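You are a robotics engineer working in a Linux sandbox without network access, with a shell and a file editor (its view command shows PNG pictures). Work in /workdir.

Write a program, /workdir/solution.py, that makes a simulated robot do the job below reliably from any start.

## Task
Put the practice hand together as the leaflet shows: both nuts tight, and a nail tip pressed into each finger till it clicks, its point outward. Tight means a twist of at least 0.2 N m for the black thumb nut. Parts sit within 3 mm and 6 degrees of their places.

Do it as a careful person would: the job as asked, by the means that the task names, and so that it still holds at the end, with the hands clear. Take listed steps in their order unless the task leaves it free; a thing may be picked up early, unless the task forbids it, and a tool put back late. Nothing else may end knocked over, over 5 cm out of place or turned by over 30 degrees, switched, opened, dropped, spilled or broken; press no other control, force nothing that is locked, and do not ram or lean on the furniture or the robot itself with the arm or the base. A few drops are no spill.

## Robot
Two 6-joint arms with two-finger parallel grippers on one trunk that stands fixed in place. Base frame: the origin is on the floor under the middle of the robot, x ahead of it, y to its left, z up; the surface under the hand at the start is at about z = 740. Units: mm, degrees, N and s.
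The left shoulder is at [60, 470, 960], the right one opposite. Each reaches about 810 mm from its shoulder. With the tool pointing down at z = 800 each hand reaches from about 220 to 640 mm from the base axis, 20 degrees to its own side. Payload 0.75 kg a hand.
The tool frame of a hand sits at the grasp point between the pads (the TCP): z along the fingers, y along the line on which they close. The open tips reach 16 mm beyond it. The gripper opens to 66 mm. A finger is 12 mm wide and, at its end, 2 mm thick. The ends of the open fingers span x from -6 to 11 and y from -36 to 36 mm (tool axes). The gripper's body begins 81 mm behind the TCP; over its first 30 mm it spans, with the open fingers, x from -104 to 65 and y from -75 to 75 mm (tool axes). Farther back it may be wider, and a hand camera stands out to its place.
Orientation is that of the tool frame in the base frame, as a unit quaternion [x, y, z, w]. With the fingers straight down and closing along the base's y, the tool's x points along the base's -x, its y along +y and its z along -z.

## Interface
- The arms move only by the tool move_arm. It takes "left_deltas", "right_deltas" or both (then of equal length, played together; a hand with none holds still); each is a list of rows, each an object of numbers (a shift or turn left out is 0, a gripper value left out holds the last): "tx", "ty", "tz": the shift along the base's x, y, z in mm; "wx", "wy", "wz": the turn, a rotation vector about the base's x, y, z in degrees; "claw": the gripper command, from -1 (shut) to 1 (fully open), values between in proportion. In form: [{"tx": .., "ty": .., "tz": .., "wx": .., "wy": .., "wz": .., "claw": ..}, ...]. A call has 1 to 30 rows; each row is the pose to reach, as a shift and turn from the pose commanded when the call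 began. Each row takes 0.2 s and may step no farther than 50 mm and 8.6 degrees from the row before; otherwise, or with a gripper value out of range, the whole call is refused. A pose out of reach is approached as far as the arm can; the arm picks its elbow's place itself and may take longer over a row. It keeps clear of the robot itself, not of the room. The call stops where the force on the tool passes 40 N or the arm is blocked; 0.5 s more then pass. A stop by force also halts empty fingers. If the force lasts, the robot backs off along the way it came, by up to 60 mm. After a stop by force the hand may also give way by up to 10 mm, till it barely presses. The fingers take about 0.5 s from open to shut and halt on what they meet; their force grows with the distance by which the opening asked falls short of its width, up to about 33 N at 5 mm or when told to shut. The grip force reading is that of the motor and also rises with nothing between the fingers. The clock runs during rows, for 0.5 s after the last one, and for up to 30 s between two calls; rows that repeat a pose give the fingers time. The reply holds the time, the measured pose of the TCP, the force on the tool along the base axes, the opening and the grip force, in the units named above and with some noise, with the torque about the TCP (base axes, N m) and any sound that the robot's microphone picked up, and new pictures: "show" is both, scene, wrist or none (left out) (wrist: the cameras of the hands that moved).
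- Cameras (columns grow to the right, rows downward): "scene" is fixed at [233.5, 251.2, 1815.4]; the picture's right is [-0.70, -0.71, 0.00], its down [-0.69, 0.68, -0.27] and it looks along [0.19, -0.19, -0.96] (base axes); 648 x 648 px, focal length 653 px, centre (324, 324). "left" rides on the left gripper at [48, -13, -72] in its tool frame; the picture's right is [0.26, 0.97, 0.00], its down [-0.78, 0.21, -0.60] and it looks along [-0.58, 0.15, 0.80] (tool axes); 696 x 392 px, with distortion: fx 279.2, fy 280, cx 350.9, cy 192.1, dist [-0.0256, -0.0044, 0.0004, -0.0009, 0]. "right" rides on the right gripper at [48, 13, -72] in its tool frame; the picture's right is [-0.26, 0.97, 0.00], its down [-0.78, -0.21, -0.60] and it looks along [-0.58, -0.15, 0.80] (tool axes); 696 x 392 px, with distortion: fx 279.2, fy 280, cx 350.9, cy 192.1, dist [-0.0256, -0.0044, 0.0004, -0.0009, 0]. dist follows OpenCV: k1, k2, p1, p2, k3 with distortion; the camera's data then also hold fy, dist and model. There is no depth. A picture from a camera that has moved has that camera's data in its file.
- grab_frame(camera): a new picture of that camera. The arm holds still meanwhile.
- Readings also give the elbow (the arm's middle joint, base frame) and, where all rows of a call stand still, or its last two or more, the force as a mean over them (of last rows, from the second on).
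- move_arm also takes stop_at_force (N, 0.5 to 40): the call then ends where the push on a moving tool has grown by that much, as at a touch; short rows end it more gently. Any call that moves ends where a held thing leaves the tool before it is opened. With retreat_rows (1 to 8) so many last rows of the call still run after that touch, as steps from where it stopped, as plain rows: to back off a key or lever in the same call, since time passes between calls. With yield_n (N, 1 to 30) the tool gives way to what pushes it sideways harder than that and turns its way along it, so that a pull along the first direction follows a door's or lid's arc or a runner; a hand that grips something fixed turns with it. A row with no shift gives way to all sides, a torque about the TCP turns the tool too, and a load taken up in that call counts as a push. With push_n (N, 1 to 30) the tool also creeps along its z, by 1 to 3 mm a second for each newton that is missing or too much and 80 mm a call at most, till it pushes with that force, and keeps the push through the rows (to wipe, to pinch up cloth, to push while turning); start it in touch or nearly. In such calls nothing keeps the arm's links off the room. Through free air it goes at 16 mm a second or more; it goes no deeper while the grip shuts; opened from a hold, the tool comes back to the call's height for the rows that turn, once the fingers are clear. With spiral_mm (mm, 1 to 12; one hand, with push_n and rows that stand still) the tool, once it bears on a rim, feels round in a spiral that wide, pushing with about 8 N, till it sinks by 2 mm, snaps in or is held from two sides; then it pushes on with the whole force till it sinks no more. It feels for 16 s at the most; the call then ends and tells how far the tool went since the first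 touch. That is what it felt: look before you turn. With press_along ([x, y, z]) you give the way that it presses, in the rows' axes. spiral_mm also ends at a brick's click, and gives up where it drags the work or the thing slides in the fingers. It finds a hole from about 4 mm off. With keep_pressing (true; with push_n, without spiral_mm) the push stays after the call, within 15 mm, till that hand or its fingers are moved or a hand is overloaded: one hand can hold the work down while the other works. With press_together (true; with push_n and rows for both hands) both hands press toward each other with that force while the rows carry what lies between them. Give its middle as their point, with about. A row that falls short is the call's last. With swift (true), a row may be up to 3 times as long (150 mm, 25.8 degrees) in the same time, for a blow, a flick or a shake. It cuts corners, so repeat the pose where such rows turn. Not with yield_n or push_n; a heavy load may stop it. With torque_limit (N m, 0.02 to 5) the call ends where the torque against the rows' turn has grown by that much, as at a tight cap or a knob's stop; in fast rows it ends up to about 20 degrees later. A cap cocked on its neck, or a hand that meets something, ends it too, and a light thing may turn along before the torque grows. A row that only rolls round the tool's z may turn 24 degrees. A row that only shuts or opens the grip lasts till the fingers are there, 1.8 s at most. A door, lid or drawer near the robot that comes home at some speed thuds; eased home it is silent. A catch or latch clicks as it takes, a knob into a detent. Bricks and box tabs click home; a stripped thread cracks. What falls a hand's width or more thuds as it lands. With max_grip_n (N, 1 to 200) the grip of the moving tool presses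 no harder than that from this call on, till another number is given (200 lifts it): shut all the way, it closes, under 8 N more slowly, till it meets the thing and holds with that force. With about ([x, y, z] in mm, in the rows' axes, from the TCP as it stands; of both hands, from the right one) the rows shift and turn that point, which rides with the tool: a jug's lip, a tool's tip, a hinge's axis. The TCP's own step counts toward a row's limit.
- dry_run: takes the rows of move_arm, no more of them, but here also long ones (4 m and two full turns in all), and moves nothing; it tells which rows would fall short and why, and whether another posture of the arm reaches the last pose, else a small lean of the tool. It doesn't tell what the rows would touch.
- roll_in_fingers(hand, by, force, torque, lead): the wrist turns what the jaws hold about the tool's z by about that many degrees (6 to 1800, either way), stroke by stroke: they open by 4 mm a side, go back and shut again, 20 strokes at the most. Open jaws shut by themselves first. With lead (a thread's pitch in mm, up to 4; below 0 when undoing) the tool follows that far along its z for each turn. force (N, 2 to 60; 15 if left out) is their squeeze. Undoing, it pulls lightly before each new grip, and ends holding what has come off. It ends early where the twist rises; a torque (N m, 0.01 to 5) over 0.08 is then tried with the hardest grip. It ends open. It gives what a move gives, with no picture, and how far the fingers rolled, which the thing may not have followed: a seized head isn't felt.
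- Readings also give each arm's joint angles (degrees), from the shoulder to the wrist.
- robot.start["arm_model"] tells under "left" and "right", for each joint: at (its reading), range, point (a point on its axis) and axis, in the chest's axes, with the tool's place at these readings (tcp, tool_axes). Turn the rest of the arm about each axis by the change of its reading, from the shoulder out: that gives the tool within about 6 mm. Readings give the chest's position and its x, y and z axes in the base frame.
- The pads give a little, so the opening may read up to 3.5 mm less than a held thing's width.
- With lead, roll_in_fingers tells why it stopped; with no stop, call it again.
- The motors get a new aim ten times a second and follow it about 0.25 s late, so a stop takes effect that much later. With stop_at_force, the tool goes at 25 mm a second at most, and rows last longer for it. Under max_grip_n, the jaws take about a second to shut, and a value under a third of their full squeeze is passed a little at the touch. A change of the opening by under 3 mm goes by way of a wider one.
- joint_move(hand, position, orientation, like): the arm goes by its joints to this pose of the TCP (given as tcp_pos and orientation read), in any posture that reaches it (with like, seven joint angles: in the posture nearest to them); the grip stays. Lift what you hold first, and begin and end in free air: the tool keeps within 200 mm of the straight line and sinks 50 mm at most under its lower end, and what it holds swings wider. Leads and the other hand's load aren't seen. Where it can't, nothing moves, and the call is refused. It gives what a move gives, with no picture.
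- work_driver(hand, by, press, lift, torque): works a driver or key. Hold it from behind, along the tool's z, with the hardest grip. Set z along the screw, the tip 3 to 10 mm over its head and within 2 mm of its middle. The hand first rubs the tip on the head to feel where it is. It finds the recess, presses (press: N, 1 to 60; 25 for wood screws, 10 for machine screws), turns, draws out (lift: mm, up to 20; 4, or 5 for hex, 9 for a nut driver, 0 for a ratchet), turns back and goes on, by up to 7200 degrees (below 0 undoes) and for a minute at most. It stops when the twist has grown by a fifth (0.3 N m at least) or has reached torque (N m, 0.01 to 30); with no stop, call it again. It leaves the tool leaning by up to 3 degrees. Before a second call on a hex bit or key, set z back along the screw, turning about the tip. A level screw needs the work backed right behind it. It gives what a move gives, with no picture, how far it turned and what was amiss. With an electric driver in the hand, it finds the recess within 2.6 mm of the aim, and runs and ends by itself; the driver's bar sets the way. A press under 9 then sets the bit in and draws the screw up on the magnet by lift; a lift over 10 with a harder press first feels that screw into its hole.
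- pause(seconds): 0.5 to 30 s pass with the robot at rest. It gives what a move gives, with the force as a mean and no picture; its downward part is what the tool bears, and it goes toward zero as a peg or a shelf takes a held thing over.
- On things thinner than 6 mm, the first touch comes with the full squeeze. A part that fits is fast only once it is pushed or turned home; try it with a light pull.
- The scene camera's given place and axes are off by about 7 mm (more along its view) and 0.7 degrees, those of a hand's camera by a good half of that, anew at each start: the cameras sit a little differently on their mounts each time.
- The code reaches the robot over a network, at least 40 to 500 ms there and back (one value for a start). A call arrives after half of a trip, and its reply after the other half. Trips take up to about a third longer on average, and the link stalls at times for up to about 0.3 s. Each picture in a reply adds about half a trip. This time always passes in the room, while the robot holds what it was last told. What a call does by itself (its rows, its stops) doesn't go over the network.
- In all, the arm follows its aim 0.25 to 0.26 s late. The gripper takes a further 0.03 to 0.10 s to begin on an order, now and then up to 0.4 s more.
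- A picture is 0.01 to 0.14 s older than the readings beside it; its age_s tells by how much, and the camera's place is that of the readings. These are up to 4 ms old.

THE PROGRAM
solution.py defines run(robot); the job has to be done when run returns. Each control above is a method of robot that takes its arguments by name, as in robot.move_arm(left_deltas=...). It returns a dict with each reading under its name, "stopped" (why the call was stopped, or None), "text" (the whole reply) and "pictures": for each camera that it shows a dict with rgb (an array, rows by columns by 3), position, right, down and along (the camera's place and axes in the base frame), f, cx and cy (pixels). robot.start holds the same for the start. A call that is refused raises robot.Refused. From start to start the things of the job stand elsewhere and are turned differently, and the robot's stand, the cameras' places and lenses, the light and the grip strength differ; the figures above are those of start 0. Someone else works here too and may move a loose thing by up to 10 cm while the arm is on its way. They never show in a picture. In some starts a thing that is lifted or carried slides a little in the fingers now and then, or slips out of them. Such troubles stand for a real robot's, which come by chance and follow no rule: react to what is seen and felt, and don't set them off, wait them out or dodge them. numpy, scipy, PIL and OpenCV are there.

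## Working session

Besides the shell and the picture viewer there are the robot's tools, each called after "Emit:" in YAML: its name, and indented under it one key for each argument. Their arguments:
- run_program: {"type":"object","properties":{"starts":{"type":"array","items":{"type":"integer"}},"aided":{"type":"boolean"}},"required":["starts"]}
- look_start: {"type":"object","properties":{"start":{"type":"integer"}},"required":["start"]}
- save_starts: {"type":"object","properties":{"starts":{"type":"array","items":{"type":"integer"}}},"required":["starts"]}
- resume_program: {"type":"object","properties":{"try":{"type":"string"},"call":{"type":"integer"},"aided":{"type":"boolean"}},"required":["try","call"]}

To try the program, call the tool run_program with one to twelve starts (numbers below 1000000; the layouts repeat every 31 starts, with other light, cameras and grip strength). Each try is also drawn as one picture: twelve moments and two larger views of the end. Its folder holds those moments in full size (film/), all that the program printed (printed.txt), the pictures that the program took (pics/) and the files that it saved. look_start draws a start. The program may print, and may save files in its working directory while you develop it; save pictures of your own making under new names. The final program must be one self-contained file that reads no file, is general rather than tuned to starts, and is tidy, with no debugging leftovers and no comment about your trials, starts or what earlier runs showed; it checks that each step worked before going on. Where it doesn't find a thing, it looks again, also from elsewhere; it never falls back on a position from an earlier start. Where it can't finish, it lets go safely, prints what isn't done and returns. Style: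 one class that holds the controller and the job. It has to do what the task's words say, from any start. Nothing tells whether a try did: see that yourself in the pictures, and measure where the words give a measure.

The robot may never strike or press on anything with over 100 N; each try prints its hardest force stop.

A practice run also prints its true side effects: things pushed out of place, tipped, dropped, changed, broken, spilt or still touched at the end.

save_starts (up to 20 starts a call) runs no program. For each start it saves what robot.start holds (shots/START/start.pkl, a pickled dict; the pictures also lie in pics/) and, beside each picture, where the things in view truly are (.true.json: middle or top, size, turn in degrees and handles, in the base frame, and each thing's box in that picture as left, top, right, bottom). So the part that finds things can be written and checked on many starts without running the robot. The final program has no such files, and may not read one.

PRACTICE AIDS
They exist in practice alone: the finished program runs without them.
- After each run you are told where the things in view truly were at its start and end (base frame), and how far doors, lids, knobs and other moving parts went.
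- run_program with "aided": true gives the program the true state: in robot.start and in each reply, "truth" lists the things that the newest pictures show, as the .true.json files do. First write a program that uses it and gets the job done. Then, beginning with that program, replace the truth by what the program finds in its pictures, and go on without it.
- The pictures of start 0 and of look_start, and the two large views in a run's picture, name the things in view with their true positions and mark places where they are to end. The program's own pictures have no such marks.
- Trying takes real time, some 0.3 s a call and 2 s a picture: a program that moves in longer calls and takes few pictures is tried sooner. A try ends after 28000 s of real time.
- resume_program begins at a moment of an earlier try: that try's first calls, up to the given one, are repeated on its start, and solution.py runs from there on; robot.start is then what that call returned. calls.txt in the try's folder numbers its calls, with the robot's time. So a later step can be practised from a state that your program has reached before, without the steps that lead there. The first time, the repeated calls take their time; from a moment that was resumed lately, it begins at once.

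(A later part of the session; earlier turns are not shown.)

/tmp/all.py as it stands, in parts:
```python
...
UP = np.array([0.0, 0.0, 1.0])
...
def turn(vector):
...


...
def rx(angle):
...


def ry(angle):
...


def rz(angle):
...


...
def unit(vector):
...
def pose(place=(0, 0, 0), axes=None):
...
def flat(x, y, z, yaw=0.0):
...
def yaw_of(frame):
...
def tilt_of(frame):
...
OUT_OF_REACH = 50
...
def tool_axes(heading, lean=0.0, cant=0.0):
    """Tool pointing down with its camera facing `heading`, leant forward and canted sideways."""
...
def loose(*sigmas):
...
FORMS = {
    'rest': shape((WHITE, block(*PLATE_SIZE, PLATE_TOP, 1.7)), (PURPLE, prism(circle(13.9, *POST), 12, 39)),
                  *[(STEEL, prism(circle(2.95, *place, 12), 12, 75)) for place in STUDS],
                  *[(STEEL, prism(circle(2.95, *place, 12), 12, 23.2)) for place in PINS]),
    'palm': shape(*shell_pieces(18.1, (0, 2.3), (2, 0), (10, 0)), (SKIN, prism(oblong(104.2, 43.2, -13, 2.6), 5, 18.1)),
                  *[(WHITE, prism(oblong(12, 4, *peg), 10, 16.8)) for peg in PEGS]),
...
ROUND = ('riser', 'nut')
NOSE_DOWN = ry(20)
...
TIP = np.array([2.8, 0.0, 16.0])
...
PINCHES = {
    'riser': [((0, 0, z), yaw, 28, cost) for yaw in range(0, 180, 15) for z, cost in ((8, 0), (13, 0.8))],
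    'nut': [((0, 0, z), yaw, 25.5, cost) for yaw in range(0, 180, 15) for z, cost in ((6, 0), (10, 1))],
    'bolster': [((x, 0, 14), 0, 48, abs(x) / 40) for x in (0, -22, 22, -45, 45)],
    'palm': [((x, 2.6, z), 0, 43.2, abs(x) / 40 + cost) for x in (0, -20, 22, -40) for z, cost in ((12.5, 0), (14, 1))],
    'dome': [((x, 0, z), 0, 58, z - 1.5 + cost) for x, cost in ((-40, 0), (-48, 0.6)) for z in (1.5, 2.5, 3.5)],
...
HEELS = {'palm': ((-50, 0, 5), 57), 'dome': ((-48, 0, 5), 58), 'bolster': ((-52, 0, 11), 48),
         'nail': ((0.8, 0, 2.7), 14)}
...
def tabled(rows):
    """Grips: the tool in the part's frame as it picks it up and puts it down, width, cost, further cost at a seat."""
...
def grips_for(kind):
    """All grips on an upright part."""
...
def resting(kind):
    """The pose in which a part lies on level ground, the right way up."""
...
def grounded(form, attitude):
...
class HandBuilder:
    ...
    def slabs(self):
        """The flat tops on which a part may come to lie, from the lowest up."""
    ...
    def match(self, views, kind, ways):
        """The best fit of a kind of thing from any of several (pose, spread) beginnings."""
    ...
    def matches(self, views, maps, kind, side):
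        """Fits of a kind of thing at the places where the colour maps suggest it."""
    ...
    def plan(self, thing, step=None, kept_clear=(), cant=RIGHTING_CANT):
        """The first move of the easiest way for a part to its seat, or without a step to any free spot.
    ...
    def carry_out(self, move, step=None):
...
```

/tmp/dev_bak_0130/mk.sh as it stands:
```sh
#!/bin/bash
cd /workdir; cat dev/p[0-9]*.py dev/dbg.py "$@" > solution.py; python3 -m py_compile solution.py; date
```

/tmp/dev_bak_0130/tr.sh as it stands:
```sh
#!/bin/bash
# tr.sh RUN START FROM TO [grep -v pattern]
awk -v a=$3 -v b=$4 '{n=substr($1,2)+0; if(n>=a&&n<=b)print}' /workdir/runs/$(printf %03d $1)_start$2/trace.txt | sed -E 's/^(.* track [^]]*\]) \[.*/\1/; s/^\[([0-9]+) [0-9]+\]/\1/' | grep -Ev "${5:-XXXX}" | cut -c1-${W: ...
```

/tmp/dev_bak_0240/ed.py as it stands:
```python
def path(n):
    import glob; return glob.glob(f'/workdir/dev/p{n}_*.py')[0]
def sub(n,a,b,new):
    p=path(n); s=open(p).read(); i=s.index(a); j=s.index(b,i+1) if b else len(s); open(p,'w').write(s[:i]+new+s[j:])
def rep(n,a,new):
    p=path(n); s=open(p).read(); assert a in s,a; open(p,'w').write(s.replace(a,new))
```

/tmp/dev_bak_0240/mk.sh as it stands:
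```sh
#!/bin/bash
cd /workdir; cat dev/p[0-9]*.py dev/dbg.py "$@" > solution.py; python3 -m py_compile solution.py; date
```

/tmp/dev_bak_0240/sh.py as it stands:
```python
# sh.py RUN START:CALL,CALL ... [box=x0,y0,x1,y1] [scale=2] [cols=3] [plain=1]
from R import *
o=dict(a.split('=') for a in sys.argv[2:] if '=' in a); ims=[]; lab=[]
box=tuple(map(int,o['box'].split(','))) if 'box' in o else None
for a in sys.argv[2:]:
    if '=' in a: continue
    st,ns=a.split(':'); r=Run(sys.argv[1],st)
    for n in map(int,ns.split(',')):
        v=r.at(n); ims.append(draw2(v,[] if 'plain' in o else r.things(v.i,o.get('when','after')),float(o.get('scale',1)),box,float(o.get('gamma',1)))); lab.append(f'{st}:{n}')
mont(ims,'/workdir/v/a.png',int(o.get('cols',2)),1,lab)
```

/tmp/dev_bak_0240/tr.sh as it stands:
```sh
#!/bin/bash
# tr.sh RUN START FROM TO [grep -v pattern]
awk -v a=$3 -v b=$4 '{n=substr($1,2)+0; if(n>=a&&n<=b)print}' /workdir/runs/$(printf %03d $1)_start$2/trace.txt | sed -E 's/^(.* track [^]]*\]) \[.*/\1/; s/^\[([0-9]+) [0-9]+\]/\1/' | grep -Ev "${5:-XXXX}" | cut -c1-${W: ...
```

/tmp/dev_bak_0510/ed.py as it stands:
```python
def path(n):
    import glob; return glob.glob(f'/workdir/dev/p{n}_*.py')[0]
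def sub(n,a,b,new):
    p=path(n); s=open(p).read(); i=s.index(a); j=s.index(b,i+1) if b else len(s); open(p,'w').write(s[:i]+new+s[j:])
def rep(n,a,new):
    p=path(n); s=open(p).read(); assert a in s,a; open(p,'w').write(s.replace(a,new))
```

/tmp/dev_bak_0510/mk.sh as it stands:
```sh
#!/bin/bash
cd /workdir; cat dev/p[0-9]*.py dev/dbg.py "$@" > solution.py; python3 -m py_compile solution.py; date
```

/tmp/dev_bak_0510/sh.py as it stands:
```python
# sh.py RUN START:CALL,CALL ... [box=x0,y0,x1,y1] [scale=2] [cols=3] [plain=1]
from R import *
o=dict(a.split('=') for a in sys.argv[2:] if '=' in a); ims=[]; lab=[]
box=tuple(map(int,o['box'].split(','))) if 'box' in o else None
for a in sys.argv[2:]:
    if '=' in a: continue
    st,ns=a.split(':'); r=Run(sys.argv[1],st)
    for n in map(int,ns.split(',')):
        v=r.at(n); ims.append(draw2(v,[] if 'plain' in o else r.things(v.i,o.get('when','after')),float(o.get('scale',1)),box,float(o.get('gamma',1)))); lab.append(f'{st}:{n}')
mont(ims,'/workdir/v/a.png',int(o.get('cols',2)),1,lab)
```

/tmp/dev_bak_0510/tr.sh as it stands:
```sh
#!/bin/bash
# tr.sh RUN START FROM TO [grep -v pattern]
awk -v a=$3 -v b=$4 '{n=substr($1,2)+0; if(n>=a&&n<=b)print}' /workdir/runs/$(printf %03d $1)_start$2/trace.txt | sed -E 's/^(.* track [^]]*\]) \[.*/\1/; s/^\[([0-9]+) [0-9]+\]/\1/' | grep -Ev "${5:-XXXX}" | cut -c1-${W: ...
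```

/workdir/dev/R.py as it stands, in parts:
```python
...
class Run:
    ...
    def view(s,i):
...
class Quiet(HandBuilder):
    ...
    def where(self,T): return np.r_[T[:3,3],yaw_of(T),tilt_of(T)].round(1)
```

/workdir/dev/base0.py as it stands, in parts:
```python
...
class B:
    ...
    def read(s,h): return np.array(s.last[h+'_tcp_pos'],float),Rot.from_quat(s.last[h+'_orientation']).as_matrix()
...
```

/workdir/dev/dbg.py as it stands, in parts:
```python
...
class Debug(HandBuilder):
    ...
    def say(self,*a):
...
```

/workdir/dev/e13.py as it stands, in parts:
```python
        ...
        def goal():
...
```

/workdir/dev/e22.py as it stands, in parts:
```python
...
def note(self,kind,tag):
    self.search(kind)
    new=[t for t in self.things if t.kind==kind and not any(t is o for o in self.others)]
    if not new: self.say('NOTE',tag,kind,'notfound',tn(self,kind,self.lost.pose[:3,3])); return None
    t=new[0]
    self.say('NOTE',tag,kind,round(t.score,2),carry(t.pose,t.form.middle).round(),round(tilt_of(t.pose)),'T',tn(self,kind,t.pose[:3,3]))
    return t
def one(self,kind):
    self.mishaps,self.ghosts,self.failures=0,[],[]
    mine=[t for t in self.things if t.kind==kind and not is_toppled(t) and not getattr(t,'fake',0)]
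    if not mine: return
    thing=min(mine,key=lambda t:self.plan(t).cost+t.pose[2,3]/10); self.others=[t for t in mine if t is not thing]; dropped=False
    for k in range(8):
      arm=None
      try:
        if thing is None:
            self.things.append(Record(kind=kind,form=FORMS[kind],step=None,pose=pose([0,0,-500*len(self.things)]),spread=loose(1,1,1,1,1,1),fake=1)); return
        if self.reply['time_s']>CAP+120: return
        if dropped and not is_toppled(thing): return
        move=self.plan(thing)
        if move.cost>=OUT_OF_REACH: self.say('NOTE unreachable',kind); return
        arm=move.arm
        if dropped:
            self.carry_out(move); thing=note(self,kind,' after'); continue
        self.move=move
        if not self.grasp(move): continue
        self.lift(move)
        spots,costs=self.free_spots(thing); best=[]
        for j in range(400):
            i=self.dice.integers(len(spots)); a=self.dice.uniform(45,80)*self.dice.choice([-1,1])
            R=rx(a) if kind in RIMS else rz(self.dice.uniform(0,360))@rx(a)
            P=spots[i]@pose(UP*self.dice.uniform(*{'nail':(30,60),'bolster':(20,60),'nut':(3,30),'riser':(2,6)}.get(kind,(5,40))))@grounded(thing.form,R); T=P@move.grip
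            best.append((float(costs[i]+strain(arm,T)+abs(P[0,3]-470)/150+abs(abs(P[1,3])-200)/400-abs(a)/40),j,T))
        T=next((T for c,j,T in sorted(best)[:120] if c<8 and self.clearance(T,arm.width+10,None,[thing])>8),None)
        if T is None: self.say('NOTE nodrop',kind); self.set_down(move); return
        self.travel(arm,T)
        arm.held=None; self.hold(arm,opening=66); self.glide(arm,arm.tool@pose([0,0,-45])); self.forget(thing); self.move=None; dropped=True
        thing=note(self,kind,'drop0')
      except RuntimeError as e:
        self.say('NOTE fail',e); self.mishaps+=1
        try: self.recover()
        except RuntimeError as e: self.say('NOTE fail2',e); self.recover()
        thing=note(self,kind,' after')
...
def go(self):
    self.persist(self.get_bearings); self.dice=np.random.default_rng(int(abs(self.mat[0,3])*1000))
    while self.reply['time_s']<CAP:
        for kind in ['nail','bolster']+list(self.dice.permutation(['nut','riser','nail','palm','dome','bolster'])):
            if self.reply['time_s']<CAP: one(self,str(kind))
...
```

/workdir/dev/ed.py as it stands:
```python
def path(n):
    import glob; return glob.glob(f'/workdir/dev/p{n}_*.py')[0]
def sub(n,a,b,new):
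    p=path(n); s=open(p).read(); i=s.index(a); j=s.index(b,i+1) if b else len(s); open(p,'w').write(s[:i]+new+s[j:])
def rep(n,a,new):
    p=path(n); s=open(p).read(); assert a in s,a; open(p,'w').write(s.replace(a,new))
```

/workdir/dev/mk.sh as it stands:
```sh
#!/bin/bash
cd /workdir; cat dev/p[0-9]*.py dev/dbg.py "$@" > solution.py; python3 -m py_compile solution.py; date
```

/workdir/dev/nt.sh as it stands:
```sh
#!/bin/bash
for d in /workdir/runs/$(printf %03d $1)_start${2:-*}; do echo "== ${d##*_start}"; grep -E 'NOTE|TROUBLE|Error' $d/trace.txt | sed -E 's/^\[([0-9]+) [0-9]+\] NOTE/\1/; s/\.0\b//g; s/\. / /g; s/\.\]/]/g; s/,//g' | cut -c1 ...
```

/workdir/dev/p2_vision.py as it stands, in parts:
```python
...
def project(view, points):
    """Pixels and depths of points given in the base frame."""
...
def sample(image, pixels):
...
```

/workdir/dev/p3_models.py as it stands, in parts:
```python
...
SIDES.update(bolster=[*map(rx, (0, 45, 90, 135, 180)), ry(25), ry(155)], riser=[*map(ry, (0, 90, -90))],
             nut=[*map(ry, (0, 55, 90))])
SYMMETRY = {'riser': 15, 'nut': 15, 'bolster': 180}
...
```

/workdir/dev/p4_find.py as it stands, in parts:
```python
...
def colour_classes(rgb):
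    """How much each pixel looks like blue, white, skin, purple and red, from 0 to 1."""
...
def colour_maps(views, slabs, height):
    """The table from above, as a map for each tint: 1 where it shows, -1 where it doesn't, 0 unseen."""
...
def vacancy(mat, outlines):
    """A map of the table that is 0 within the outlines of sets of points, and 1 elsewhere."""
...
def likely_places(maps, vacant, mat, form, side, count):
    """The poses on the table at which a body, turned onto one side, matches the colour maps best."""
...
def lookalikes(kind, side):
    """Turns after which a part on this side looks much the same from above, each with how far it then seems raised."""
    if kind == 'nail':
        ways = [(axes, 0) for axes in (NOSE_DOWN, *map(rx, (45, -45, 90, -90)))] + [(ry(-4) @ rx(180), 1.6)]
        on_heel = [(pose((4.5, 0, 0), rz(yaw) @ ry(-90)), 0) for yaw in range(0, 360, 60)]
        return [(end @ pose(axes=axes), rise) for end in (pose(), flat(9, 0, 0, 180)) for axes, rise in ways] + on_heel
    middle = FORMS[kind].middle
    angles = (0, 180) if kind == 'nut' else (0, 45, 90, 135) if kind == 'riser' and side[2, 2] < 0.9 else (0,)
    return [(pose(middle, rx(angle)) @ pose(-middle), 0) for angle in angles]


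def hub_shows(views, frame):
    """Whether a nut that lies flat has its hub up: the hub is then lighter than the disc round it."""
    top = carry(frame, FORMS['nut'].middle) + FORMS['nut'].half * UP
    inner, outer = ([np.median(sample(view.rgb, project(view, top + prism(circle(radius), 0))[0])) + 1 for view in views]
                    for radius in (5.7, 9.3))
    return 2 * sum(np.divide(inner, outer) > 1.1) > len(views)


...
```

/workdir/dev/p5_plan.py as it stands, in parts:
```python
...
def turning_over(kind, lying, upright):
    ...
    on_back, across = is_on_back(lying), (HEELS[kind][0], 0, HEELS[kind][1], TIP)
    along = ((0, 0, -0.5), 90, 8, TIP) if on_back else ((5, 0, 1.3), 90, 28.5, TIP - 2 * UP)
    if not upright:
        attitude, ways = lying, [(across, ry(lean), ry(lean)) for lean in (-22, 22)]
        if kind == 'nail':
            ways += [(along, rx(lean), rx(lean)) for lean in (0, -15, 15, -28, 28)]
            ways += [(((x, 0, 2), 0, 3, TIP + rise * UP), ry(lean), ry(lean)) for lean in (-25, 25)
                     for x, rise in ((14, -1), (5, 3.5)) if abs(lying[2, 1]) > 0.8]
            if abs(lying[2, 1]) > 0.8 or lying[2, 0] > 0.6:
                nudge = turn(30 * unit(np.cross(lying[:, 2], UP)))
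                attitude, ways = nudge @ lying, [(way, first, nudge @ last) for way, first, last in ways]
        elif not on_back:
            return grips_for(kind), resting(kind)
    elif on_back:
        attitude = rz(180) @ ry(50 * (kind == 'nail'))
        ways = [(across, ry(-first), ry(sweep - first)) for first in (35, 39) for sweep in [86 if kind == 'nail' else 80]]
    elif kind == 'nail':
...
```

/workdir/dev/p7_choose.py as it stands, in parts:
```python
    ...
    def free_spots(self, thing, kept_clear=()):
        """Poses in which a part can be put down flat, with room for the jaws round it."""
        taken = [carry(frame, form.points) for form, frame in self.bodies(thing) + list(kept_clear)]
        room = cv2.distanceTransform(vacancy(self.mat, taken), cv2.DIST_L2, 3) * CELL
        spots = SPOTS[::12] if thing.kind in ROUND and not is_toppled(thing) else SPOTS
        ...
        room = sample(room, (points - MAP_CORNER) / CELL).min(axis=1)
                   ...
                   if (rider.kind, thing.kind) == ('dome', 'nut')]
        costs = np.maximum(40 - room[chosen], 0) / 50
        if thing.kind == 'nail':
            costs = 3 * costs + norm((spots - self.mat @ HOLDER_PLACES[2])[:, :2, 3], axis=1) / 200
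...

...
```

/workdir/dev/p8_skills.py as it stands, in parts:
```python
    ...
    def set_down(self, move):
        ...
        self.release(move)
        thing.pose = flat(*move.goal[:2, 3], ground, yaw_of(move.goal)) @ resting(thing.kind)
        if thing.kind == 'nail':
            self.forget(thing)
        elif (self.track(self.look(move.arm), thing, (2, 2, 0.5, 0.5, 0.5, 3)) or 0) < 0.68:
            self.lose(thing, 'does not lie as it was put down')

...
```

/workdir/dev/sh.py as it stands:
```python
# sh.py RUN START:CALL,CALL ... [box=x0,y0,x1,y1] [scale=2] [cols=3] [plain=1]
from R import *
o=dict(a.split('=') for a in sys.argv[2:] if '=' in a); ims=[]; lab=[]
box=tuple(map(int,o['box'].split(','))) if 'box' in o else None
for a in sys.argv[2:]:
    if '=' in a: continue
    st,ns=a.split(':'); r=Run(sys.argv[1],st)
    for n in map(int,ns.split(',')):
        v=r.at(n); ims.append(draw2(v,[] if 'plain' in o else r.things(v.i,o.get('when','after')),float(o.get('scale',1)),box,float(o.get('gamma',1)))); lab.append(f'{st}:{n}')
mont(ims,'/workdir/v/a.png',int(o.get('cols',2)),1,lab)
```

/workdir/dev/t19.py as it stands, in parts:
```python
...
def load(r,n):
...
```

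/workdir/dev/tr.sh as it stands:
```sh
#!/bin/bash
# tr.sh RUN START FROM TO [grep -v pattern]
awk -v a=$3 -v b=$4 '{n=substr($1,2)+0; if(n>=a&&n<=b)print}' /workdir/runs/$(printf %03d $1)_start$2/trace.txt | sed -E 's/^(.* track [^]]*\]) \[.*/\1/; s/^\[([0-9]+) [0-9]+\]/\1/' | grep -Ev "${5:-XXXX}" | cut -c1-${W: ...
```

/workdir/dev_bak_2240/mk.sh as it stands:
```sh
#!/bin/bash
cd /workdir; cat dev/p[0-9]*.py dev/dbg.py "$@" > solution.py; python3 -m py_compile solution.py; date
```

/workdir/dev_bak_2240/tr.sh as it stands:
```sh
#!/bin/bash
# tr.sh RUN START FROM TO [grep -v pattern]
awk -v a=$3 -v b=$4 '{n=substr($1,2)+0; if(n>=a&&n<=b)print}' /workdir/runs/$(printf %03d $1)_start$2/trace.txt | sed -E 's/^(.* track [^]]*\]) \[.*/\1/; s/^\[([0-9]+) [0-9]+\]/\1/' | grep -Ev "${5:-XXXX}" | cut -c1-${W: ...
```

```bash
cd /workdir/dev; cat > t61.py <<'EOF'
from t19 import *
r=Run(36,1000); b=load(r,185); vs=[r.view(i) for i in r.idx if 186<=i+r.first+1<=190]
F=FORMS['nail']; res=[]
for pitch in (-90,-65,90):
  for yaw in range(0,360,45):
    for dy in (-262,-252):
        P=pose((508,dy,746))@grounded(F,rz(yaw)@ry(pitch)); m=b.match(vs,'nail',[(P,loose(6,6,3,15,15,20))]); res.append((round(m.score,2),pitch,yaw,dy,b.where(m.pose),m.pose[2,:3].round(2)))
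for x in sorted(res,key=lambda x:-x[0])[:6]: print(*x)
EOF
python3 t61.py
```

```text
0.87 90 90 -252 [ 508.  -247.   766.5 -127.9   90.6] [-1.    0.01 -0.01]
0.72 -90 270 -252 [ 508.9 -247.6  757.4  160.8   91.7] [ 0.99  0.12 -0.03]
0.61 90 225 -252 [ 508.5 -247.8  769.1  131.4   89.8] [-0.99 -0.17  0.  ]
0.52 90 135 -252 [ 508.1 -248.4  766.2  163.6   87.6] [-1.    0.06  0.04]
0.47 -90 135 -252 [ 507.3 -249.   755.3   37.    91.8] [ 0.98  0.2  -0.03]
0.45 90 315 -252 [ 507.9 -248.   766.2   68.5   90.8] [-1.    0.03 -0.01]
```

```bash
cd /workdir/dev; python3 - <<'EOF'
from ed import *
sub(4,"    if kind == 'nail':\n        ways = [(axes, 0)","def hub_shows",'''    upright, middle = side[2, 2] > 0.9, FORMS[kind].middle
    if kind == 'nail' and upright:
        ways = [(axes, 0) for axes in (NOSE_DOWN, *map(rx, (45, -45, 90, -90)))] + [(ry(-4) @ rx(180), 1.6)]
        return [(end @ pose(axes=axes), rise) for end in (pose(), flat(9, 0, 0, 180)) for axes, rise in ways]
    spins = {'nut': (0, 180), 'nail': range(0, 360, 30), 'riser': (0,) if upright else (0, 45, 90, 135)}
    return [(pose(middle, rx(angle)) @ pose(-middle), 0) for angle in spins.get(kind, (0,))]


''')
rep(3,"nut=[*map(ry, (0, 55, 90))])","nut=[*map(ry, (0, 55, 90))], nail=[*map(ry, (0, 90, -90))])")
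rep(5,"if abs(lying[2, 1]) > 0.8 or lying[2, 0] > 0.6:","if abs(lying[2, 2]) < 0.6:")
EOF
grep -n "def hub_shows" -B3 p4_find.py; python3 t59.py | head -9; (timeout 900 python3 t32.py 34 > /tmp/t32_34.txt 2>&1 &) ; timeout 500 python3 t32.py 35 2>&1 | cut -c1-200 | tail -14
```

```text
227-    return [(pose(middle, rx(angle)) @ pose(-middle), 0) for angle in spins.get(kind, (0,))]
228-
229-
230:def hub_shows(views, frame):
found nail 0.85 [ 489.8 -243.4 753.1 -5.9 90.7] 0.98
3 0.8
1.0 (array([ 490.4, -261.3,  752.1, -150. ,   60.7]), np.float64(28.5))
found nail 0.82 [ 508.1 -247. 765.6 -62.9 91.1] 0.99
3 2.2
1.7 (array([ 452.8, -367.5,  757.1,  113.1,   61.1]), np.float64(28.5))
found nail 0.82 [ 418.6 -451.9 759.6 -56.2 93. ] 0.77
2 2.1
1.7 (array([ 395.4, -457.9,  757.4,  161.5,   63. ]), np.float64(28.5))
35:223 bol80 nai98?[ 385. -285.] nai96?[ 385. -335.] nut74 
35:234 nai99?[ 398. -286.] nai98?[ 398. -336.] 
35:238 nai99?[ 427. -352.] nai99?[ 427. -402.] 
35:239 bol79 nai99?[ 407. -282.] nai97?[ 407. -332.] 
35:241 pal75 nai99?[ 405. -306.] nut90/40 ris90/22 
35:242 thu88/21 nai99?[ 430. -267.] nai99?[ 430. -317.] 
35:243 pal79 bol74/4 nai99?[ 418. -333.] nai97?[ 418. -384.] nut75 
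35:244 nai99?[ 414. -265.] nai99?[ 414. -315.] 
35:245 bol73/5 nai99?[ 470. -321.] nai97?[ 470. -370.] 
35:247 nai99?[ 427. -323.] nai97?[ 426. -273.] ris95/25 
35:248 bol76 nai97?[ 406. -268.] nai96?[ 406. -318.] 
35:249 bol77 nai99?[ 414. -316.] nai97?[ 414. -266.] 
```

```bash
cd /workdir/dev; sleep 20; sed -E 's/nai[0-9]+\?\[[^]]*\]//g' /tmp/t32_34.txt | cut -c1-120; cat ../runs/036_*/trace.txt | grep "track bolster" | awk '{print $5}' | sort | tr '\n' ' '; echo; for s in 997:100:109 997:263:274 1015:170:179 1015:282:291 1015:300:312 221:100:111; do IFS=: read a b c <<< $s; bash tr.sh 36 $a $((b-1)) $c "approach|found|after|drop0" | cut -c1-130; done
```

```text
34:219   
34:220 bol80/5   ris81/20 
34:221   
34:223 res78 bol80   nut72 sho78 
34:224   
34:226 bol73   ris69 
34:228 bol76   
34:231 dom96/5?[570. 379.] bol80/12?[327. 250.]   ris95?[535. 237.] ris91/21?[427. 374.] 
34:233 bol70   ris96/24 nut74 
34:235 bol78   
34:236   ris74/15 ris72/15 
34:237   
0.66 0.67 0.75 0.82 0.83 0.85 0.87 0.88 0.89 0.94 0.95 0.95 0.97 0.98 0.98 0.98 0.98 0.98 0.98 0.99 0.99 0.99 0.99 0.99 0.99 0.99 0.99 0.99 0.99 0.99 0.99 
100 track nail 0.99 87 [0.7 0.19 -0.37 -1.3 -0.49 -0.71]
107 closed 13.0 7.2 [-0.69 -0.64 -0.27 -0.37 -0.17 -0.41]
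108 NOTE fail the nail slipped out of the jaws
262 MOVE ~nail 3.6 right [0.8 0. 2.7] [-173. -0. 46.] [371.3 -357.7 760.9 89.5 50.] relay
264 track nail 0.94 79 [0.19 -0.47 -0.27 -2.58 -1.48 -0.59]
272 closed 13.3 8.2 [-2.2 -0.53 -0.68 -0.27 0.21 0.15]
273 NOTE fail the nail slipped out of the jaws
169 MOVE ~nail 3.6 right [0.8 0. 2.7] [-1. -145. 3.] [338.6 -302.2 760.9 -60.5 50.] relay
171 track nail 0.99 88 [0.61 -0. -0.38 0.3 -0.76 -1.52]
176 closed 13.0 6.8 [-0.45 -0.52 -0.69 -0.31 -0.13 -0.14]
178 NOTE fail the nail slipped out of the jaws
281 MOVE ~nail 3.5 right [0.8 0. 2.7] [2. -150. -8.] [338.6 -302.2 760.9 -90.5 50.] relay
283 track nail 0.98 87 [0.23 0.44 -0.48 1. -0.55 -0.37]
289 closed 13.2 6.1 [-0.26 -0.53 -0.43 0.29 0.05 0.19]
290 NOTE fail the nail slipped out of the jaws
299 MOVE ~nail 3.6 right [0.8 0. 2.7] [-170. -1. 58.] [338.6 -302.2 760.9 -30.5 50.] relay
302 track nail 0.85 75 [0.76 0.66 -0.46 1.73 -2.84 1.92]
310 closed 13.2 6.2 [1.66 -1.85 -1.01 0.55 -0.37 0.13]
311 NOTE fail the nail slipped out of the jaws
99 MOVE ~nail 3.3 right [0.8 0. 2.7] [1. -142. -2.] [501.6 -186.9 760.9 87.1 50.] relay
101 track nail 0.93 90 [-0.58 0.98 0.36 -0.51 -1.28 0.58]
109 closed 13.1 6.8 [0.52 -0.38 0.66 -0.08 0.32 0.86]
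110 NOTE fail the nail slipped out of the jaws
```

```bash
cd /workdir/dev; python3 - <<'EOF'
s=open('e22.py').read()
a=s.index("        if dropped and not is_toppled"); b=s.index("      except RuntimeError as e:\n        self.say('NOTE fail',e)")
s=s[:a]+'''        if dropped and not is_toppled(thing): return
        FLIP[0]=not dropped or kind=='nut' and k==1 and self.dice.random()<0.6
        try: move=self.plan(thing)
        finally: FLIP[0]=False
        if move.cost>=OUT_OF_REACH: self.say('NOTE unreachable',kind); return
        dropped=dropped or tilt_of(move.goal)>50
        self.carry_out(move); thing=note(self,kind,' after')
'''+s[b:]
s=s.replace("CAP=900","CAP=850").replace("['nail','bolster']+list(self.dice.permutation(['nut','riser','nail','palm','dome','bolster']))","['bolster']+list(self.dice.permutation(['nut','riser','palm','dome']))")
s='''FLIP=[False]; _t=is_toppled; _r=righting
def is_toppled(t): return FLIP[0] or _t(t)
def righting(kind,frame,cant):
    if not FLIP[0]: return _r(kind,frame,cant)
    if kind=='nut' and tilt_of(frame)>50:
        g,_=_r(kind,frame,-cant); axis=unit(np.cross(UP,frame[2,:3]))
        return g,grounded(FORMS[kind],turn(axis*(-2*cant-tilt_of(frame))))
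    if not cant: return grips_for(kind),resting(kind)
    if kind in ROUND: point,width,att=(0,0,8),PINCHES[kind][0][2],ry(78)
    else: point,width,att=(HEELS[kind][0][0],0,{'bolster':17}.get(kind,5)),HEELS[kind][1],ry(180)
    rows=[(pose(point,ry(-f)@tool_axes(flip))@pose(-TIP),pose(point,att.T@ry(78-f)@tool_axes(flip))@pose(-TIP),width,0,0) for f in (36,39) for flip in (0,180)]
    if kind in ROUND: rows=[(flat(0,0,0,y)@r[0],*r[1:]) for r in rows for y in (0,)]
    return tabled(rows),grounded(FORMS[kind],att)
'''+s
s=s.replace("    for k in range(8):","    if kind in ROUND: thing.pose=thing.pose@flat(0,0,0,90-yaw_of(thing.pose))\n    for k in range(10):").replace("round(t.score,2)","round(getattr(t,'score',0),2)")
open('e23.py','w').write(s)
EOF
bash mk.sh dev/e23.py
```

```text
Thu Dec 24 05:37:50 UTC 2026
```

Emit:
run_program:
  starts: [992,1015,219,220,224]
  aided: true

```text
start 992: the program ran to its end; ended at 868 s after 401 calls; force stops 0; side effects: none; picture: runs/037_start992/film.png
truly, at the start (base frame, mm): hand rest middle [461.0, 25.0, 784.0], turned -90.0 degrees; round riser middle [294.0, 133.0, 749.0], turned -126.0 degrees; round riser middle [286.0, -86.0, 749.0], turned 83.0 degrees; finger bolster middle [320.0, 371.0, 760.0], turned 64.0 degrees; palm shell middle [517.0, 205.0, 755.0], turned -90.0 degrees; practice thumb middle [553.0, -327.0, 755.0], turned -65.0 degrees; medium practice finger middle [578.0, -139.0, 755.0], turned 74.0 degrees; long practice finger middle [333.0, -429.0, 749.0], turned 116.0 degrees; medium practice finger middle [498.0, -90.0, 755.0], turned 93.0 degrees; short practice finger middle [583.0, -422.0, 749.0], turned -153.0 degrees; domed hand shell middle [547.0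, 370.0, 753.0], turned -133.0 degrees; black thumb nut middle [616.0, -236.0, 747.0], turned 127.0 degrees; black thumb nut middle [561.0, -264.0, 752.0], turned 22.0 degrees; red nail tip middle [408.0, -130.0, 757.0], turned -90.0 degrees; red nail tip middle [408.0, -180.0, 757.0], turned -90.0 degrees; red nail tip middle [408.0, -230.0, 757.0], turned -90.0 degrees
truly, at the end (base frame, mm): hand rest middle [461.0, 25.0, 784.0], turned -90.0 degrees; round riser middle [499.0, -476.0, 753.0], turned 61.0 degrees; round riser middle [482.0, -182.0, 755.0], turned 39.0 degrees; finger bolster middle [383.0, 347.0, 760.0], turned 0.0 degrees; palm shell middle [365.0, 582.0, 749.0], turned 174.0 degrees; practice thumb middle [553.0, -327.0, 755.0], turned -65.0 degrees; medium practice finger middle [578.0, -139.0, 755.0], turned 74.0 degrees; long practice finger middle [333.0, -429.0, 749.0], turned 116.0 degrees; medium practice finger middle [498.0, -90.0, 755.0], turned 93.0 degrees; short practice finger middle [583.0, -422.0, 749.0], turned -153.0 degrees; domed hand shell middle [507.0, 495.0, 747.0], turned 1.0 degrees; black thumb nut middle [616.0, -236.0, 747.0], turned 127.0 degrees; black thumb nut middle [531.0, -258.0, 752.0], turned -6.0 degrees; red nail tip middle [408.0, -130.0, 757.0], turned -90.0 degrees; red nail tip middle [408.0, -180.0, 757.0], turned -90.0 degrees; red nail tip middle [408.0, -230.0, 757.0], turned -90.0 degrees
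wall 677 cpu 88

start 1015: the program ran to its end; ended at 865 s after 389 calls; force stops 0; side effects: none; picture: runs/037_start1015/film.png
truly, at the start (base frame, mm): hand rest middle [423.0, 22.0, 784.0], turned 3.0 degrees; round riser middle [626.0, 259.0, 749.0], turned 120.0 degrees; round riser middle [420.0, 321.0, 755.0], turned -6.0 degrees; finger bolster middle [359.0, 213.0, 760.0], turned 164.0 degrees; palm shell middle [517.0, 205.0, 755.0], turned -90.0 degrees; practice thumb middle [572.0, -443.0, 749.0], turned 1.0 degrees; medium practice finger middle [591.0, -57.0, 755.0], turned 168.0 degrees; long practice finger middle [499.0, -368.0, 755.0], turned -29.0 degrees; medium practice finger middle [522.0, -234.0, 755.0], turned -90.0 degrees; short practice finger middle [297.0, -182.0, 752.0], turned 168.0 degrees; domed hand shell middle [603.0, 361.0, 753.0], turned -93.0 degrees; black thumb nut middle [601.0, -154.0, 752.0], turned 77.0 degrees; black thumb nut middle [299.0, 39.0, 747.0], turned 2.0 degrees; red nail tip middle [408.0, -130.0, 757.0], turned -90.0 degrees; red nail tip middle [408.0, -180.0, 757.0], turned -90.0 degrees; red nail tip middle [408.0, -230.0, 757.0], turned -90.0 degrees
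truly, at the end (base frame, mm): 
wall 743 cpu 100

start 219: the program ran to its end; ended at 897 s after 392 calls; force stops 2, the hardest at 40 N; side effects: none; picture: runs/037_start219/film.png
truly, at the start (base frame, mm): hand rest middle [461.0, 25.0, 784.0], turned -90.0 degrees; round riser middle [457.0, -156.0, 755.0], turned 101.0 degrees; round riser middle [377.0, 230.0, 755.0], turned 44.0 degrees; finger bolster middle [395.0, 349.0, 760.0], turned -79.0 degrees; palm shell middle [548.0, 201.0, 755.0], turned -90.0 degrees; practice thumb middle [288.0, -73.0, 753.0], turned 132.0 degrees; medium practice finger middle [535.0, -389.0, 753.0], turned -131.0 degrees; long practice finger middle [436.0, -451.0, 749.0], turned -157.0 degrees; medium practice finger middle [503.0, -267.0, 755.0], turned 45.0 degrees; short practice finger middle [324.0, -368.0, 755.0], turned -179.0 degrees; domed hand shell middle [563.0, 386.0, 753.0], turned 34.0 degrees; black thumb nut middle [536.0, -97.0, 752.0], turned 139.0 degrees; black thumb nut middle [337.0, -243.0, 752.0], turned -166.0 degrees; red nail tip middle [408.0, -130.0, 757.0], turned -90.0 degrees; red nail tip middle [408.0, -180.0, 757.0], turned -90.0 degrees; red nail tip middle [408.0, -230.0, 757.0], turned -90.0 degrees
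truly, at the end (base frame, mm): hand rest middle [461.0, 25.0, 784.0], turned -90.0 degrees; round riser middle [331.0, -155.0, 755.0], turned -83.0 degrees; round riser middle [580.0, 297.0, 755.0], turned 37.0 degrees; finger bolster middle [425.0, 541.0, 754.0], turned 139.0 degrees; palm shell middle [483.0, 364.0, 755.0], turned -179.0 degrees; practice thumb middle [288.0, -73.0, 753.0], turned 132.0 degrees; medium practice finger middle [535.0, -389.0, 753.0], turned -131.0 degrees; long practice finger middle [436.0, -451.0, 749.0], turned -157.0 degrees; medium practice finger middle [503.0, -267.0, 755.0], turned 45.0 degrees; short practice finger middle [324.0, -368.0, 755.0], turned -180.0 degrees; domed hand shell middle [581.0, 497.0, 747.0], turned 0.0 degrees; black thumb nut middle [536.0, -97.0, 752.0], turned 139.0 degrees; black thumb nut middle [344.0, -250.0, 752.0], turned -128.0 degrees; red nail tip middle [408.0, -130.0, 757.0], turned -90.0 degrees; red nail tip middle [408.0, -180.0, 757.0], turned -90.0 degrees; red nail tip middle [408.0, -230.0, 757.0], turned -90.0 degrees
wall 716 cpu 101

start 220: the program ran to its end; ended at 933 s after 483 calls; force stops 0; side effects: none; picture: runs/037_start220/film.png
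truly, at the start (base frame, mm): hand rest middle [471.0, 40.0, 784.0], turned -90.0 degrees; round riser middle [297.0, 370.0, 749.0], turned 129.0 degrees; round riser middle [310.0, 244.0, 753.0], turned 142.0 degrees; finger bolster middle [409.0, 417.0, 760.0], turned -84.0 degrees; palm shell middle [526.0, 221.0, 755.0], turned -90.0 degrees; practice thumb middle [313.0, -102.0, 754.0], turned -65.0 degrees; medium practice finger middle [596.0, -99.0, 755.0], turned 73.0 degrees; long practice finger middle [606.0, -349.0, 755.0], turned 177.0 degrees; medium practice finger middle [323.0, -358.0, 755.0], turned -39.0 degrees; short practice finger middle [564.0, -218.0, 755.0], turned -146.0 degrees; domed hand shell middle [522.0, 408.0, 753.0], turned -165.0 degrees; black thumb nut middle [402.0, -447.0, 746.0], turned -58.0 degrees; black thumb nut middle [319.0, -38.0, 752.0], turned -131.0 degrees; red nail tip middle [419.0, -115.0, 757.0], turned -90.0 degrees; red nail tip middle [419.0, -165.0, 757.0], turned -90.0 degrees; red nail tip middle [420.0, -215.0, 757.0], turned -90.0 degrees
truly, at the end (base frame, mm): hand rest middle [471.0, 40.0, 784.0], turned -90.0 degrees; round riser middle [389.0, 361.0, 755.0], turned 157.0 degrees; round riser middle [591.0, -487.0, 749.0], turned 46.0 degrees; finger bolster middle [413.0, 510.0, 754.0], turned 150.0 degrees; palm shell middle [447.0, 257.0, 755.0], turned -31.0 degrees; practice thumb middle [313.0, -102.0, 754.0], turned -65.0 degrees; medium practice finger middle [596.0, -99.0, 755.0], turned 73.0 degrees; long practice finger middle [606.0, -349.0, 755.0], turned 177.0 degrees; medium practice finger middle [323.0, -358.0, 755.0], turned -39.0 degrees; short practice finger middle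 [564.0, -218.0, 755.0], turned -146.0 degrees; domed hand shell middle [589.0, 520.0, 747.0], turned -180.0 degrees; black thumb nut middle [494.0, -116.0, 752.0], turned -101.0 degrees; black thumb nut middle [518.0, -289.0, 752.0], turned -114.0 degrees; red nail tip middle [419.0, -115.0, 757.0], turned -90.0 degrees; red nail tip middle [419.0, -165.0, 757.0], turned -90.0 degrees; red nail tip middle [420.0, -215.0, 757.0], turned -90.0 degrees
wall 794 cpu 90

start 224: the program ran to its end; ended at 924 s after 459 calls; force stops 0; side effects: none; picture: runs/037_start224/film.png
truly, at the start (base frame, mm): hand rest middle [424.0, 37.0, 784.0], turned 83.0 degrees; round riser middle [370.0, 244.0, 755.0], turned 20.0 degrees; round riser middle [430.0, 304.0, 755.0], turned 171.0 degrees; finger bolster middle [344.0, 377.0, 760.0], turned -10.0 degrees; palm shell middle [566.0, 214.0, 755.0], turned 84.0 degrees; practice thumb middle [419.0, -467.0, 749.0], turned 128.0 degrees; medium practice finger middle [576.0, -444.0, 749.0], turned 148.0 degrees; long practice finger middle [324.0, -244.0, 755.0], turned -121.0 degrees; medium practice finger middle [334.0, -326.0, 755.0], turned -116.0 degrees; short practice finger middle [593.0, -128.0, 755.0], turned -156.0 degrees; domed hand shell middle [561.0, 384.0, 753.0], turned -98.0 degrees; black thumb nut middle [571.0, -282.0, 752.0], turned -151.0 degrees; black thumb nut middle [644.0, -214.0, 746.0], turned -45.0 degrees; red nail tip middle [408.0, -130.0, 757.0], turned -90.0 degrees; red nail tip middle [408.0, -180.0, 757.0], turned -90.0 degrees; red nail tip middle [408.0, -230.0, 757.0], turned -90.0 degrees
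truly, at the end (base frame, mm): hand rest middle [424.0, 37.0, 784.0], turned 83.0 degrees; round riser middle [508.0, -130.0, 755.0], turned -174.0 degrees; round riser middle [430.0, 304.0, 755.0], turned 171.0 degrees; finger bolster middle [583.0, 517.0, 754.0], turned -90.0 degrees; palm shell middle [321.0, 634.0, 749.0], turned -164.0 degrees; practice thumb middle [419.0, -467.0, 749.0], turned 128.0 degrees; medium practice finger middle [576.0, -444.0, 749.0], turned 148.0 degrees; long practice finger middle [324.0, -244.0, 755.0], turned -121.0 degrees; medium practice finger middle [334.0, -326.0, 755.0], turned -116.0 degrees; short practice finger middle [593.0, -128.0, 755.0], turned -156.0 degrees; domed hand shell middle [531.0, 273.0, 753.0], turned 0.0 degrees; black thumb nut middle [482.0, -329.0, 752.0], turned 21.0 degrees; black thumb nut middle [644.0, -214.0, 746.0], turned -45.0 degrees; red nail tip middle [408.0, -130.0, 757.0], turned -90.0 degrees; red nail tip middle [408.0, -180.0, 757.0], turned -90.0 degrees; red nail tip middle [408.0, -230.0, 757.0], turned -90.0 degrees
wall 774 cpu 94
```

```bash
cd /workdir/dev; for s in 992 1015 219 220 224; do echo == $s; grep NOTE ../runs/037_start$s/trace.txt | sed -E 's/^\[([0-9]+) [0-9]+\] NOTE/\1/; s/\.0//g; s/\. / /g; s/\.\]/]/g; s/ after//; s/(vault [0-9]+ [^]]*\]).*/\1/; s/ \[[^]]*\] ([0-9]+) T \(\[[^]]*\], ([0-9]+)\)/ \1~\2/; s/does not lie as it was put down/nl/' | cut -c1-70 | tr '\n' '|'; echo; done
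```

```text
== 992
72 vault 105 [1.5 -1.1 0.3]|77 fail the bolster nl|85 bolster 0.8 179~180|102 bolster 0.8 0~180|120 fail the nut nl|128 nut 0.84 90~90|144 nut 0.84 1~0|160 riser 0.89 0~0|177 fail the riser nl|185 riser 0.73 95~90|201 riser 0.73 1~0|219 dome 0.97 0~0|228 fail the jaws did not get round the dome|230 dome 0.97 0~0|247 palm 0.83 0~0|255 fail the palm is not properly in the jaws|257 palm 0.83 0~0|272 vault 102 [-2.3 2.2 1.7]|277 fail the bolster nl|285 bolster 0.88 1~0|306 fail the riser nl|314 riser 0.76 91~90|330 fail the riser nl|401 riser notfound ([499, -476, 753], 90)|
== 1015
73 vault 102 [-1.1 0.1 1.8]|78 fail the bolster nl|144 bolster notfound ([557, 527, 754], 180)|161 palm 0.87 0~0|170 fail the jaws did not get round the palm|172 palm 0.87 0~0|189 nut 0.89 0~0|205 fail the nut nl|213 nut 0.83 90~90|229 nut 0.83 0~0|246 fail the riser nl|254 riser 0.66 95~90|256 fail the riser is not where it was|264 riser 0.65 54~90|281 dome 0.99 1~0|295 vault 90 [-1 -0.3 -2]|300 fail the dome nl|308 dome 0.85 179~180|315 fail the dome is not properly in the jaws|317 dome 0.85 180~180|319 fail the dome is not where it was|327 dome 0.83 179~180|341 vault 78 [-0.7 -0.3 0.9]|346 dome 0.83 0~0|362 riser 0.95 0~0|378 riser 0.95 0~0|387 fail the jaws did not get round the palm|389 palm 0.87 [445 522 748] 0 T None|
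== 219
71 vault 102 [-3.7 5.8 -107.4]|76 fail the bolster nl|150 bolster 0.66 21~90|168 dome 0.98 0~0|172 fail stopped in row 6 (left hand): the force on the tool passed it|175 dome 0.98 0~0|191 palm 0.87 0~0|201 fail the palm is not properly in the jaws|203 palm 0.87 0~0|219 fail the riser nl|227 riser 0.66 94~90|243 fail the riser nl|251 riser 0.86 90~90|268 fail the riser nl|276 riser 0.65 89~90|292 riser 0.65 0~180|303 fail the nut slipped out of the jaws|312 nut 0.87 0~0|316 fail the bolster is not where it was|324 bolster 0.78 178~180|324 unreachable bolster|340 dome 0.98 0~0|349 fail the jaws did not get round the dome|351 dome 0.98 1~0|368 fail the riser nl|376 riser 0.85 95~90|392 riser 0.85 0~180|
== 220
73 vault 105 [-1 -0.2 0.7]|78 fail the bolster nl|86 bolster 0.78 179~180|103 bolster 0.78 [341 538 754] 1 T None|119 vault 102 [-0.2 -1.4 -1]|124 fail the dome nl|132 dome 0.69 [588 549 753] 1 T None|151 fail the nut nl|159 nut 0.87 [398 -484 752] 90 T None|175 fail the nut nl|183 nut 0.78 [345 -183 759] 89 T None|199 nut 0.78 [490 -112 752] 0 T None|216 fail the riser nl|224 riser 0.73 [580 395 760] 91 T None|240 riser 0.73 [390 365 755] 0 T None|256 palm 0.83 [489 312 755] 0 T None|271 vault 90 [16.4 0.8 -99.8]|276 fail the palm nl|284 palm 0.83 [547 207 756] 179 T None|298 vault 90 [-1 -1.5 0.6]|303 palm 0.83 [460 285 756] 0 T None|317 vault 102 [-0.5 0 1.9]|322 bolster 0.78 0~0|324 fail the dome is not where it was|332 dome 0.84 180~180|340 fail the dome is not properly in the jaws|342 dome 0.84 180~180|345 fail the dome is not where it was|353 dome 0.83 179~180|368 vault 84 [0.7 0.4 -1]|373 dome 0.83 0~0|380 fail the palm is not properly in the jaws|382 palm 0.83 0~0|400 nut 0.88 0~0|416 fail the nut nl|424 nut 0.87 91~90|441 nut 0.87 0~0|458 fail the riser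 nl|467 riser 0.8 90~90|483 riser 0.8 0~0|
== 224
72 vault 105 [-1.3 0.3 -0.3]|77 fail the bolster nl|85 bolster 0.78 180~180|87 fail the bolster is not where it was|95 bolster 0.78 180~180|109 vault 102 [-1.6 -0.5 3.1]|114 bolster 0.78 1~0|131 palm 0.87 0~0|140 fail the palm slipped out of the jaws|149 palm 0.84 0~0|166 fail the riser nl|176 riser 0.83 90~90|192 riser 0.83 0~180|208 fail the nut nl|216 nut 0.73 90~90|234 fail the nut nl|242 nut 0.85 180~180|260 fail the nut nl|268 nut 0.86 90~90|284 nut 0.86 0~0|301 dome 0.97 0~0|316 vault 99 [-2.8 3 -50.1]|321 fail the dome nl|329 dome 0.88 180~180|345 vault 78 [-1 -1.2 0.2]|350 dome 0.88 0~0|364 vault 102 [-2.8 0.1 0.6]|369 fail the bolster nl|377 bolster 0.82 180~180|379 fail the bolster is not where it was|387 bolster 0.77 180~180|403 vault 102 [-2.4 -0.4 0.6]|408 bolster 0.77 1~0|415 fail the palm is not properly in the jaws|417 palm 0.84 0~0|435 fail the riser nl|443 riser 0.82 90~90|459 riser 0.82 0~180|
```

```bash
cd /workdir/dev; python3 - <<'EOF'
from ed import *
rep(8,"""        thing.pose = flat(*move.goal[:2, 3], ground, yaw_of(move.goal)) @ resting(thing.kind)
""","""        upright = flat(*move.goal[:2, 3], ground, yaw_of(move.goal)) @ resting(thing.kind)
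        thing.pose = upright if tilt_of(move.goal) < 70 else move.goal
""")
rep(7,"""        costs = np.maximum(40 - room[chosen], 0) / 50
""","""        costs = np.maximum(40 - room[chosen], 0) / 50 + beside[chosen] * is_toppled(thing)
""")
EOF
python3 sh.py 37 1015:83,85 219:81,83 992:335,337 cols=2 scale=0.8
```

```text
(no output)
```

View /workdir/v/a.png

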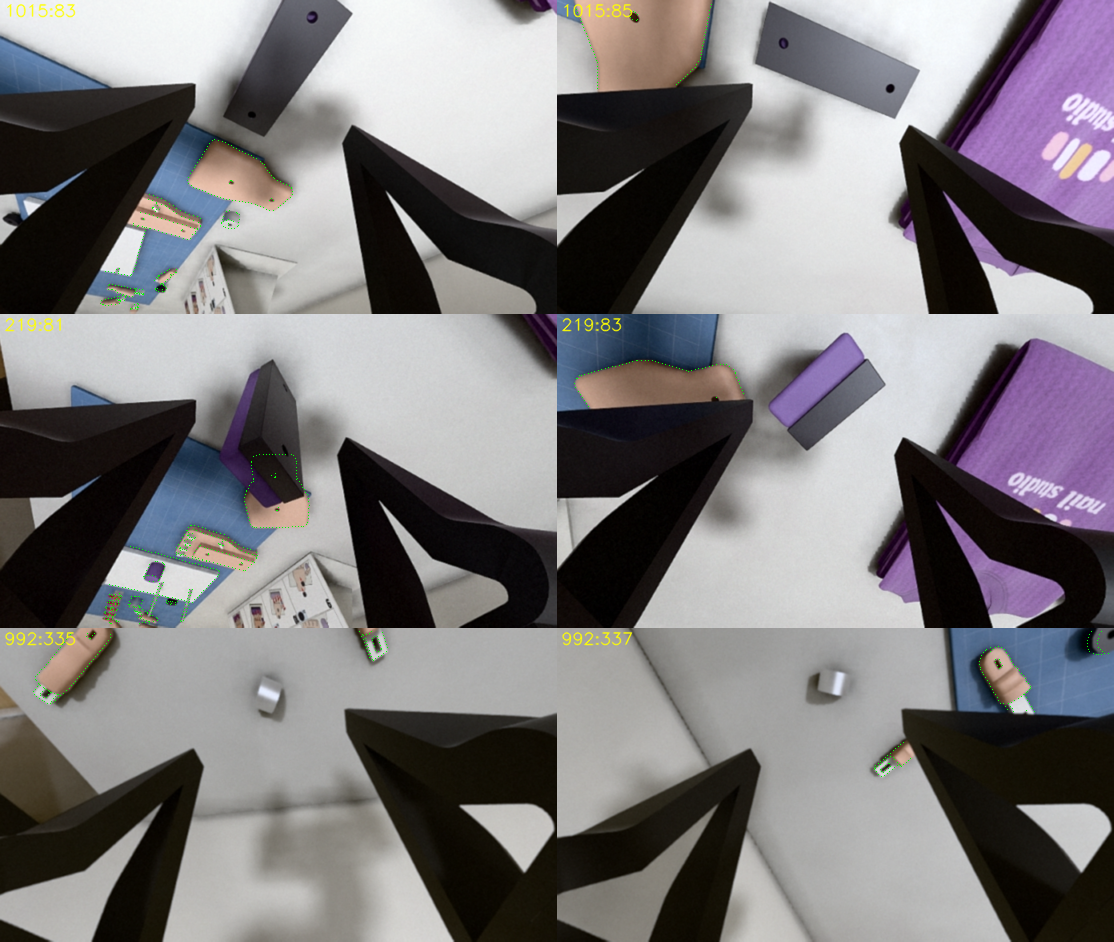

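```bash
cd /workdir/dev; grep -n "def colour_classes" -A22 p4_find.py p2_vision.py | cut -d- -f3- ; grep -n "def colour_agreement" -A22 p4_find.py | cut -d- -f2-; cat > t62.py <<'EOF'
from t19 import *
r=Run(37,1015); b=load(r,80); vs=[r.view(i) for i in r.idx if 81<=i+r.first+1<=87]
maps=colour_maps(vs,b.slabs(),14)
for m in b.matches(vs,maps,'bolster',rx(180)): print(round(m.score,2),m.count,b.where(m.pose),round(m.agree,2))
print([b.where(p) for p in likely_places(maps,vacancy(b.mat,[]),b.mat,FORMS['bolster'],rx(180),4)])
for v in vs:
    c=sample(v.rgb,project(v,np.array([[545.,527,768]]))[0]); print(c,{k:x.round(2) for k,x in colour_classes(c[None]).items()})
EOF
python3 t62.py
```

```text
p4_find.py:14:def colour_classes(rgb):
    """How much each pixel looks like blue, white, skin, purple and red, from 0 to 1."""
    red, green, blue = np.moveaxis(np.log(np.maximum(rgb, 0) + np.maximum(rgb - 200, 0) ** 2 / 70 + 12), -1, 0)

    def above(value, limit):
        return np.clip(0.5 + (value - limit) / 0.08, 0, 1)

    classes = {BLUE: above(blue - red, 0.26) * above(green - red, 0.07) * above(5.4, red),
               RED: above(red - green, 0.72),
               PURPLE: above(red - green, 0.1) * above(blue - green, 0.22) * above(blue - red, -0.1)}
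    classes[RED] *= 1 - classes[PURPLE]
    paleness = 0.04 * above(green, 5.4)
    classes[SKIN] = above(red - green, 0.125 - paleness) * above(red - blue, 0.2 - paleness) * (1 - classes[RED])
    classes[WHITE] = np.clip(1 - sum(classes.values()), 0, 1)
    return classes


def find_mat(view):
    """The pose of the middle of the mat's top, from a picture that shows most of it."""
    blue = colour_classes(view.rgb * np.float32([1.1, 1, 1]))[BLUE] * (view.rgb[..., 2] > 50)
    cells = np.stack(np.meshgrid(np.arange(-400, 400, 5), np.arange(-700, 700, 5), 0), axis=-1)[:, :, 0]
    best, guess = 0.2, None
    for yaw in range(-30, 31, 2):
288:def colour_agreement(views, form, frame, others):
    """The share of a body's showing surface that isn't of a wrong colour."""
    agreement = [1.0]
    for view in views:
        pixels = project(view, carry(frame, 0.7 * form.samples + 0.3 * form.middle))[0]
        _, body, _, tints = cast(view, pixels, [(form, frame)] + others)
        rgb = sample(view.rgb, pixels)
        classes = colour_classes(rgb)
        wrong = np.max([abs(classes[tint] - (tints == tint)) for tint in (PURPLE, SKIN, RED)], axis=0)
        wrong = np.where(tints == BLACK, np.interp(rgb.max(axis=1) + 45 * classes[BLUE], (85, 115), (0, 1)), wrong)
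        agreement += list(1 - wrong[(body == 0) & (sample(view.clear, pixels) > 0.99)])
    return np.mean(agreement)


def gap(first, second, enough=25.0):
    """About how far apart two (shape, pose) bodies are; below zero if they overlap."""
    apart = norm(carry(first[1], first[0].middle) - carry(second[1], second[0].middle))
    if apart > first[0].radius + second[0].radius + enough:
        return enough
    least = enough
    for (form, frame), (other, other_frame) in ((first, second), (second, first)):
        points = carry(inverse(other_frame) @ frame, form.samples)
        points = points[(abs(points - other.middle) < other.half + least).all(axis=1)]
[]
[[54.26 52.44 58.26]] {1: array([[0.]], dtype=float32), 5: array([[0.]], dtype=float32), 4: array([[0.]], dtype=float32), 3: array([[0.]], dtype=float32), 2: array([[1.]], dtype=float32)}
[[116.19 119.42 128.51]] {1: array([[0.]], dtype=float32), 5: array([[0.]], dtype=float32), 4: array([[0.]], dtype=float32), 3: array([[0.]], dtype=float32), 2: array([[1.]], dtype=float32)}
[[140.04 144.72 156.82]] {1: array([[0.]], dtype=float32), 5: array([[0.]], dtype=float32), 4: array([[0.]], dtype=float32), 3: array([[0.]], dtype=float32), 2: array([[1.]], dtype=float32)}
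```

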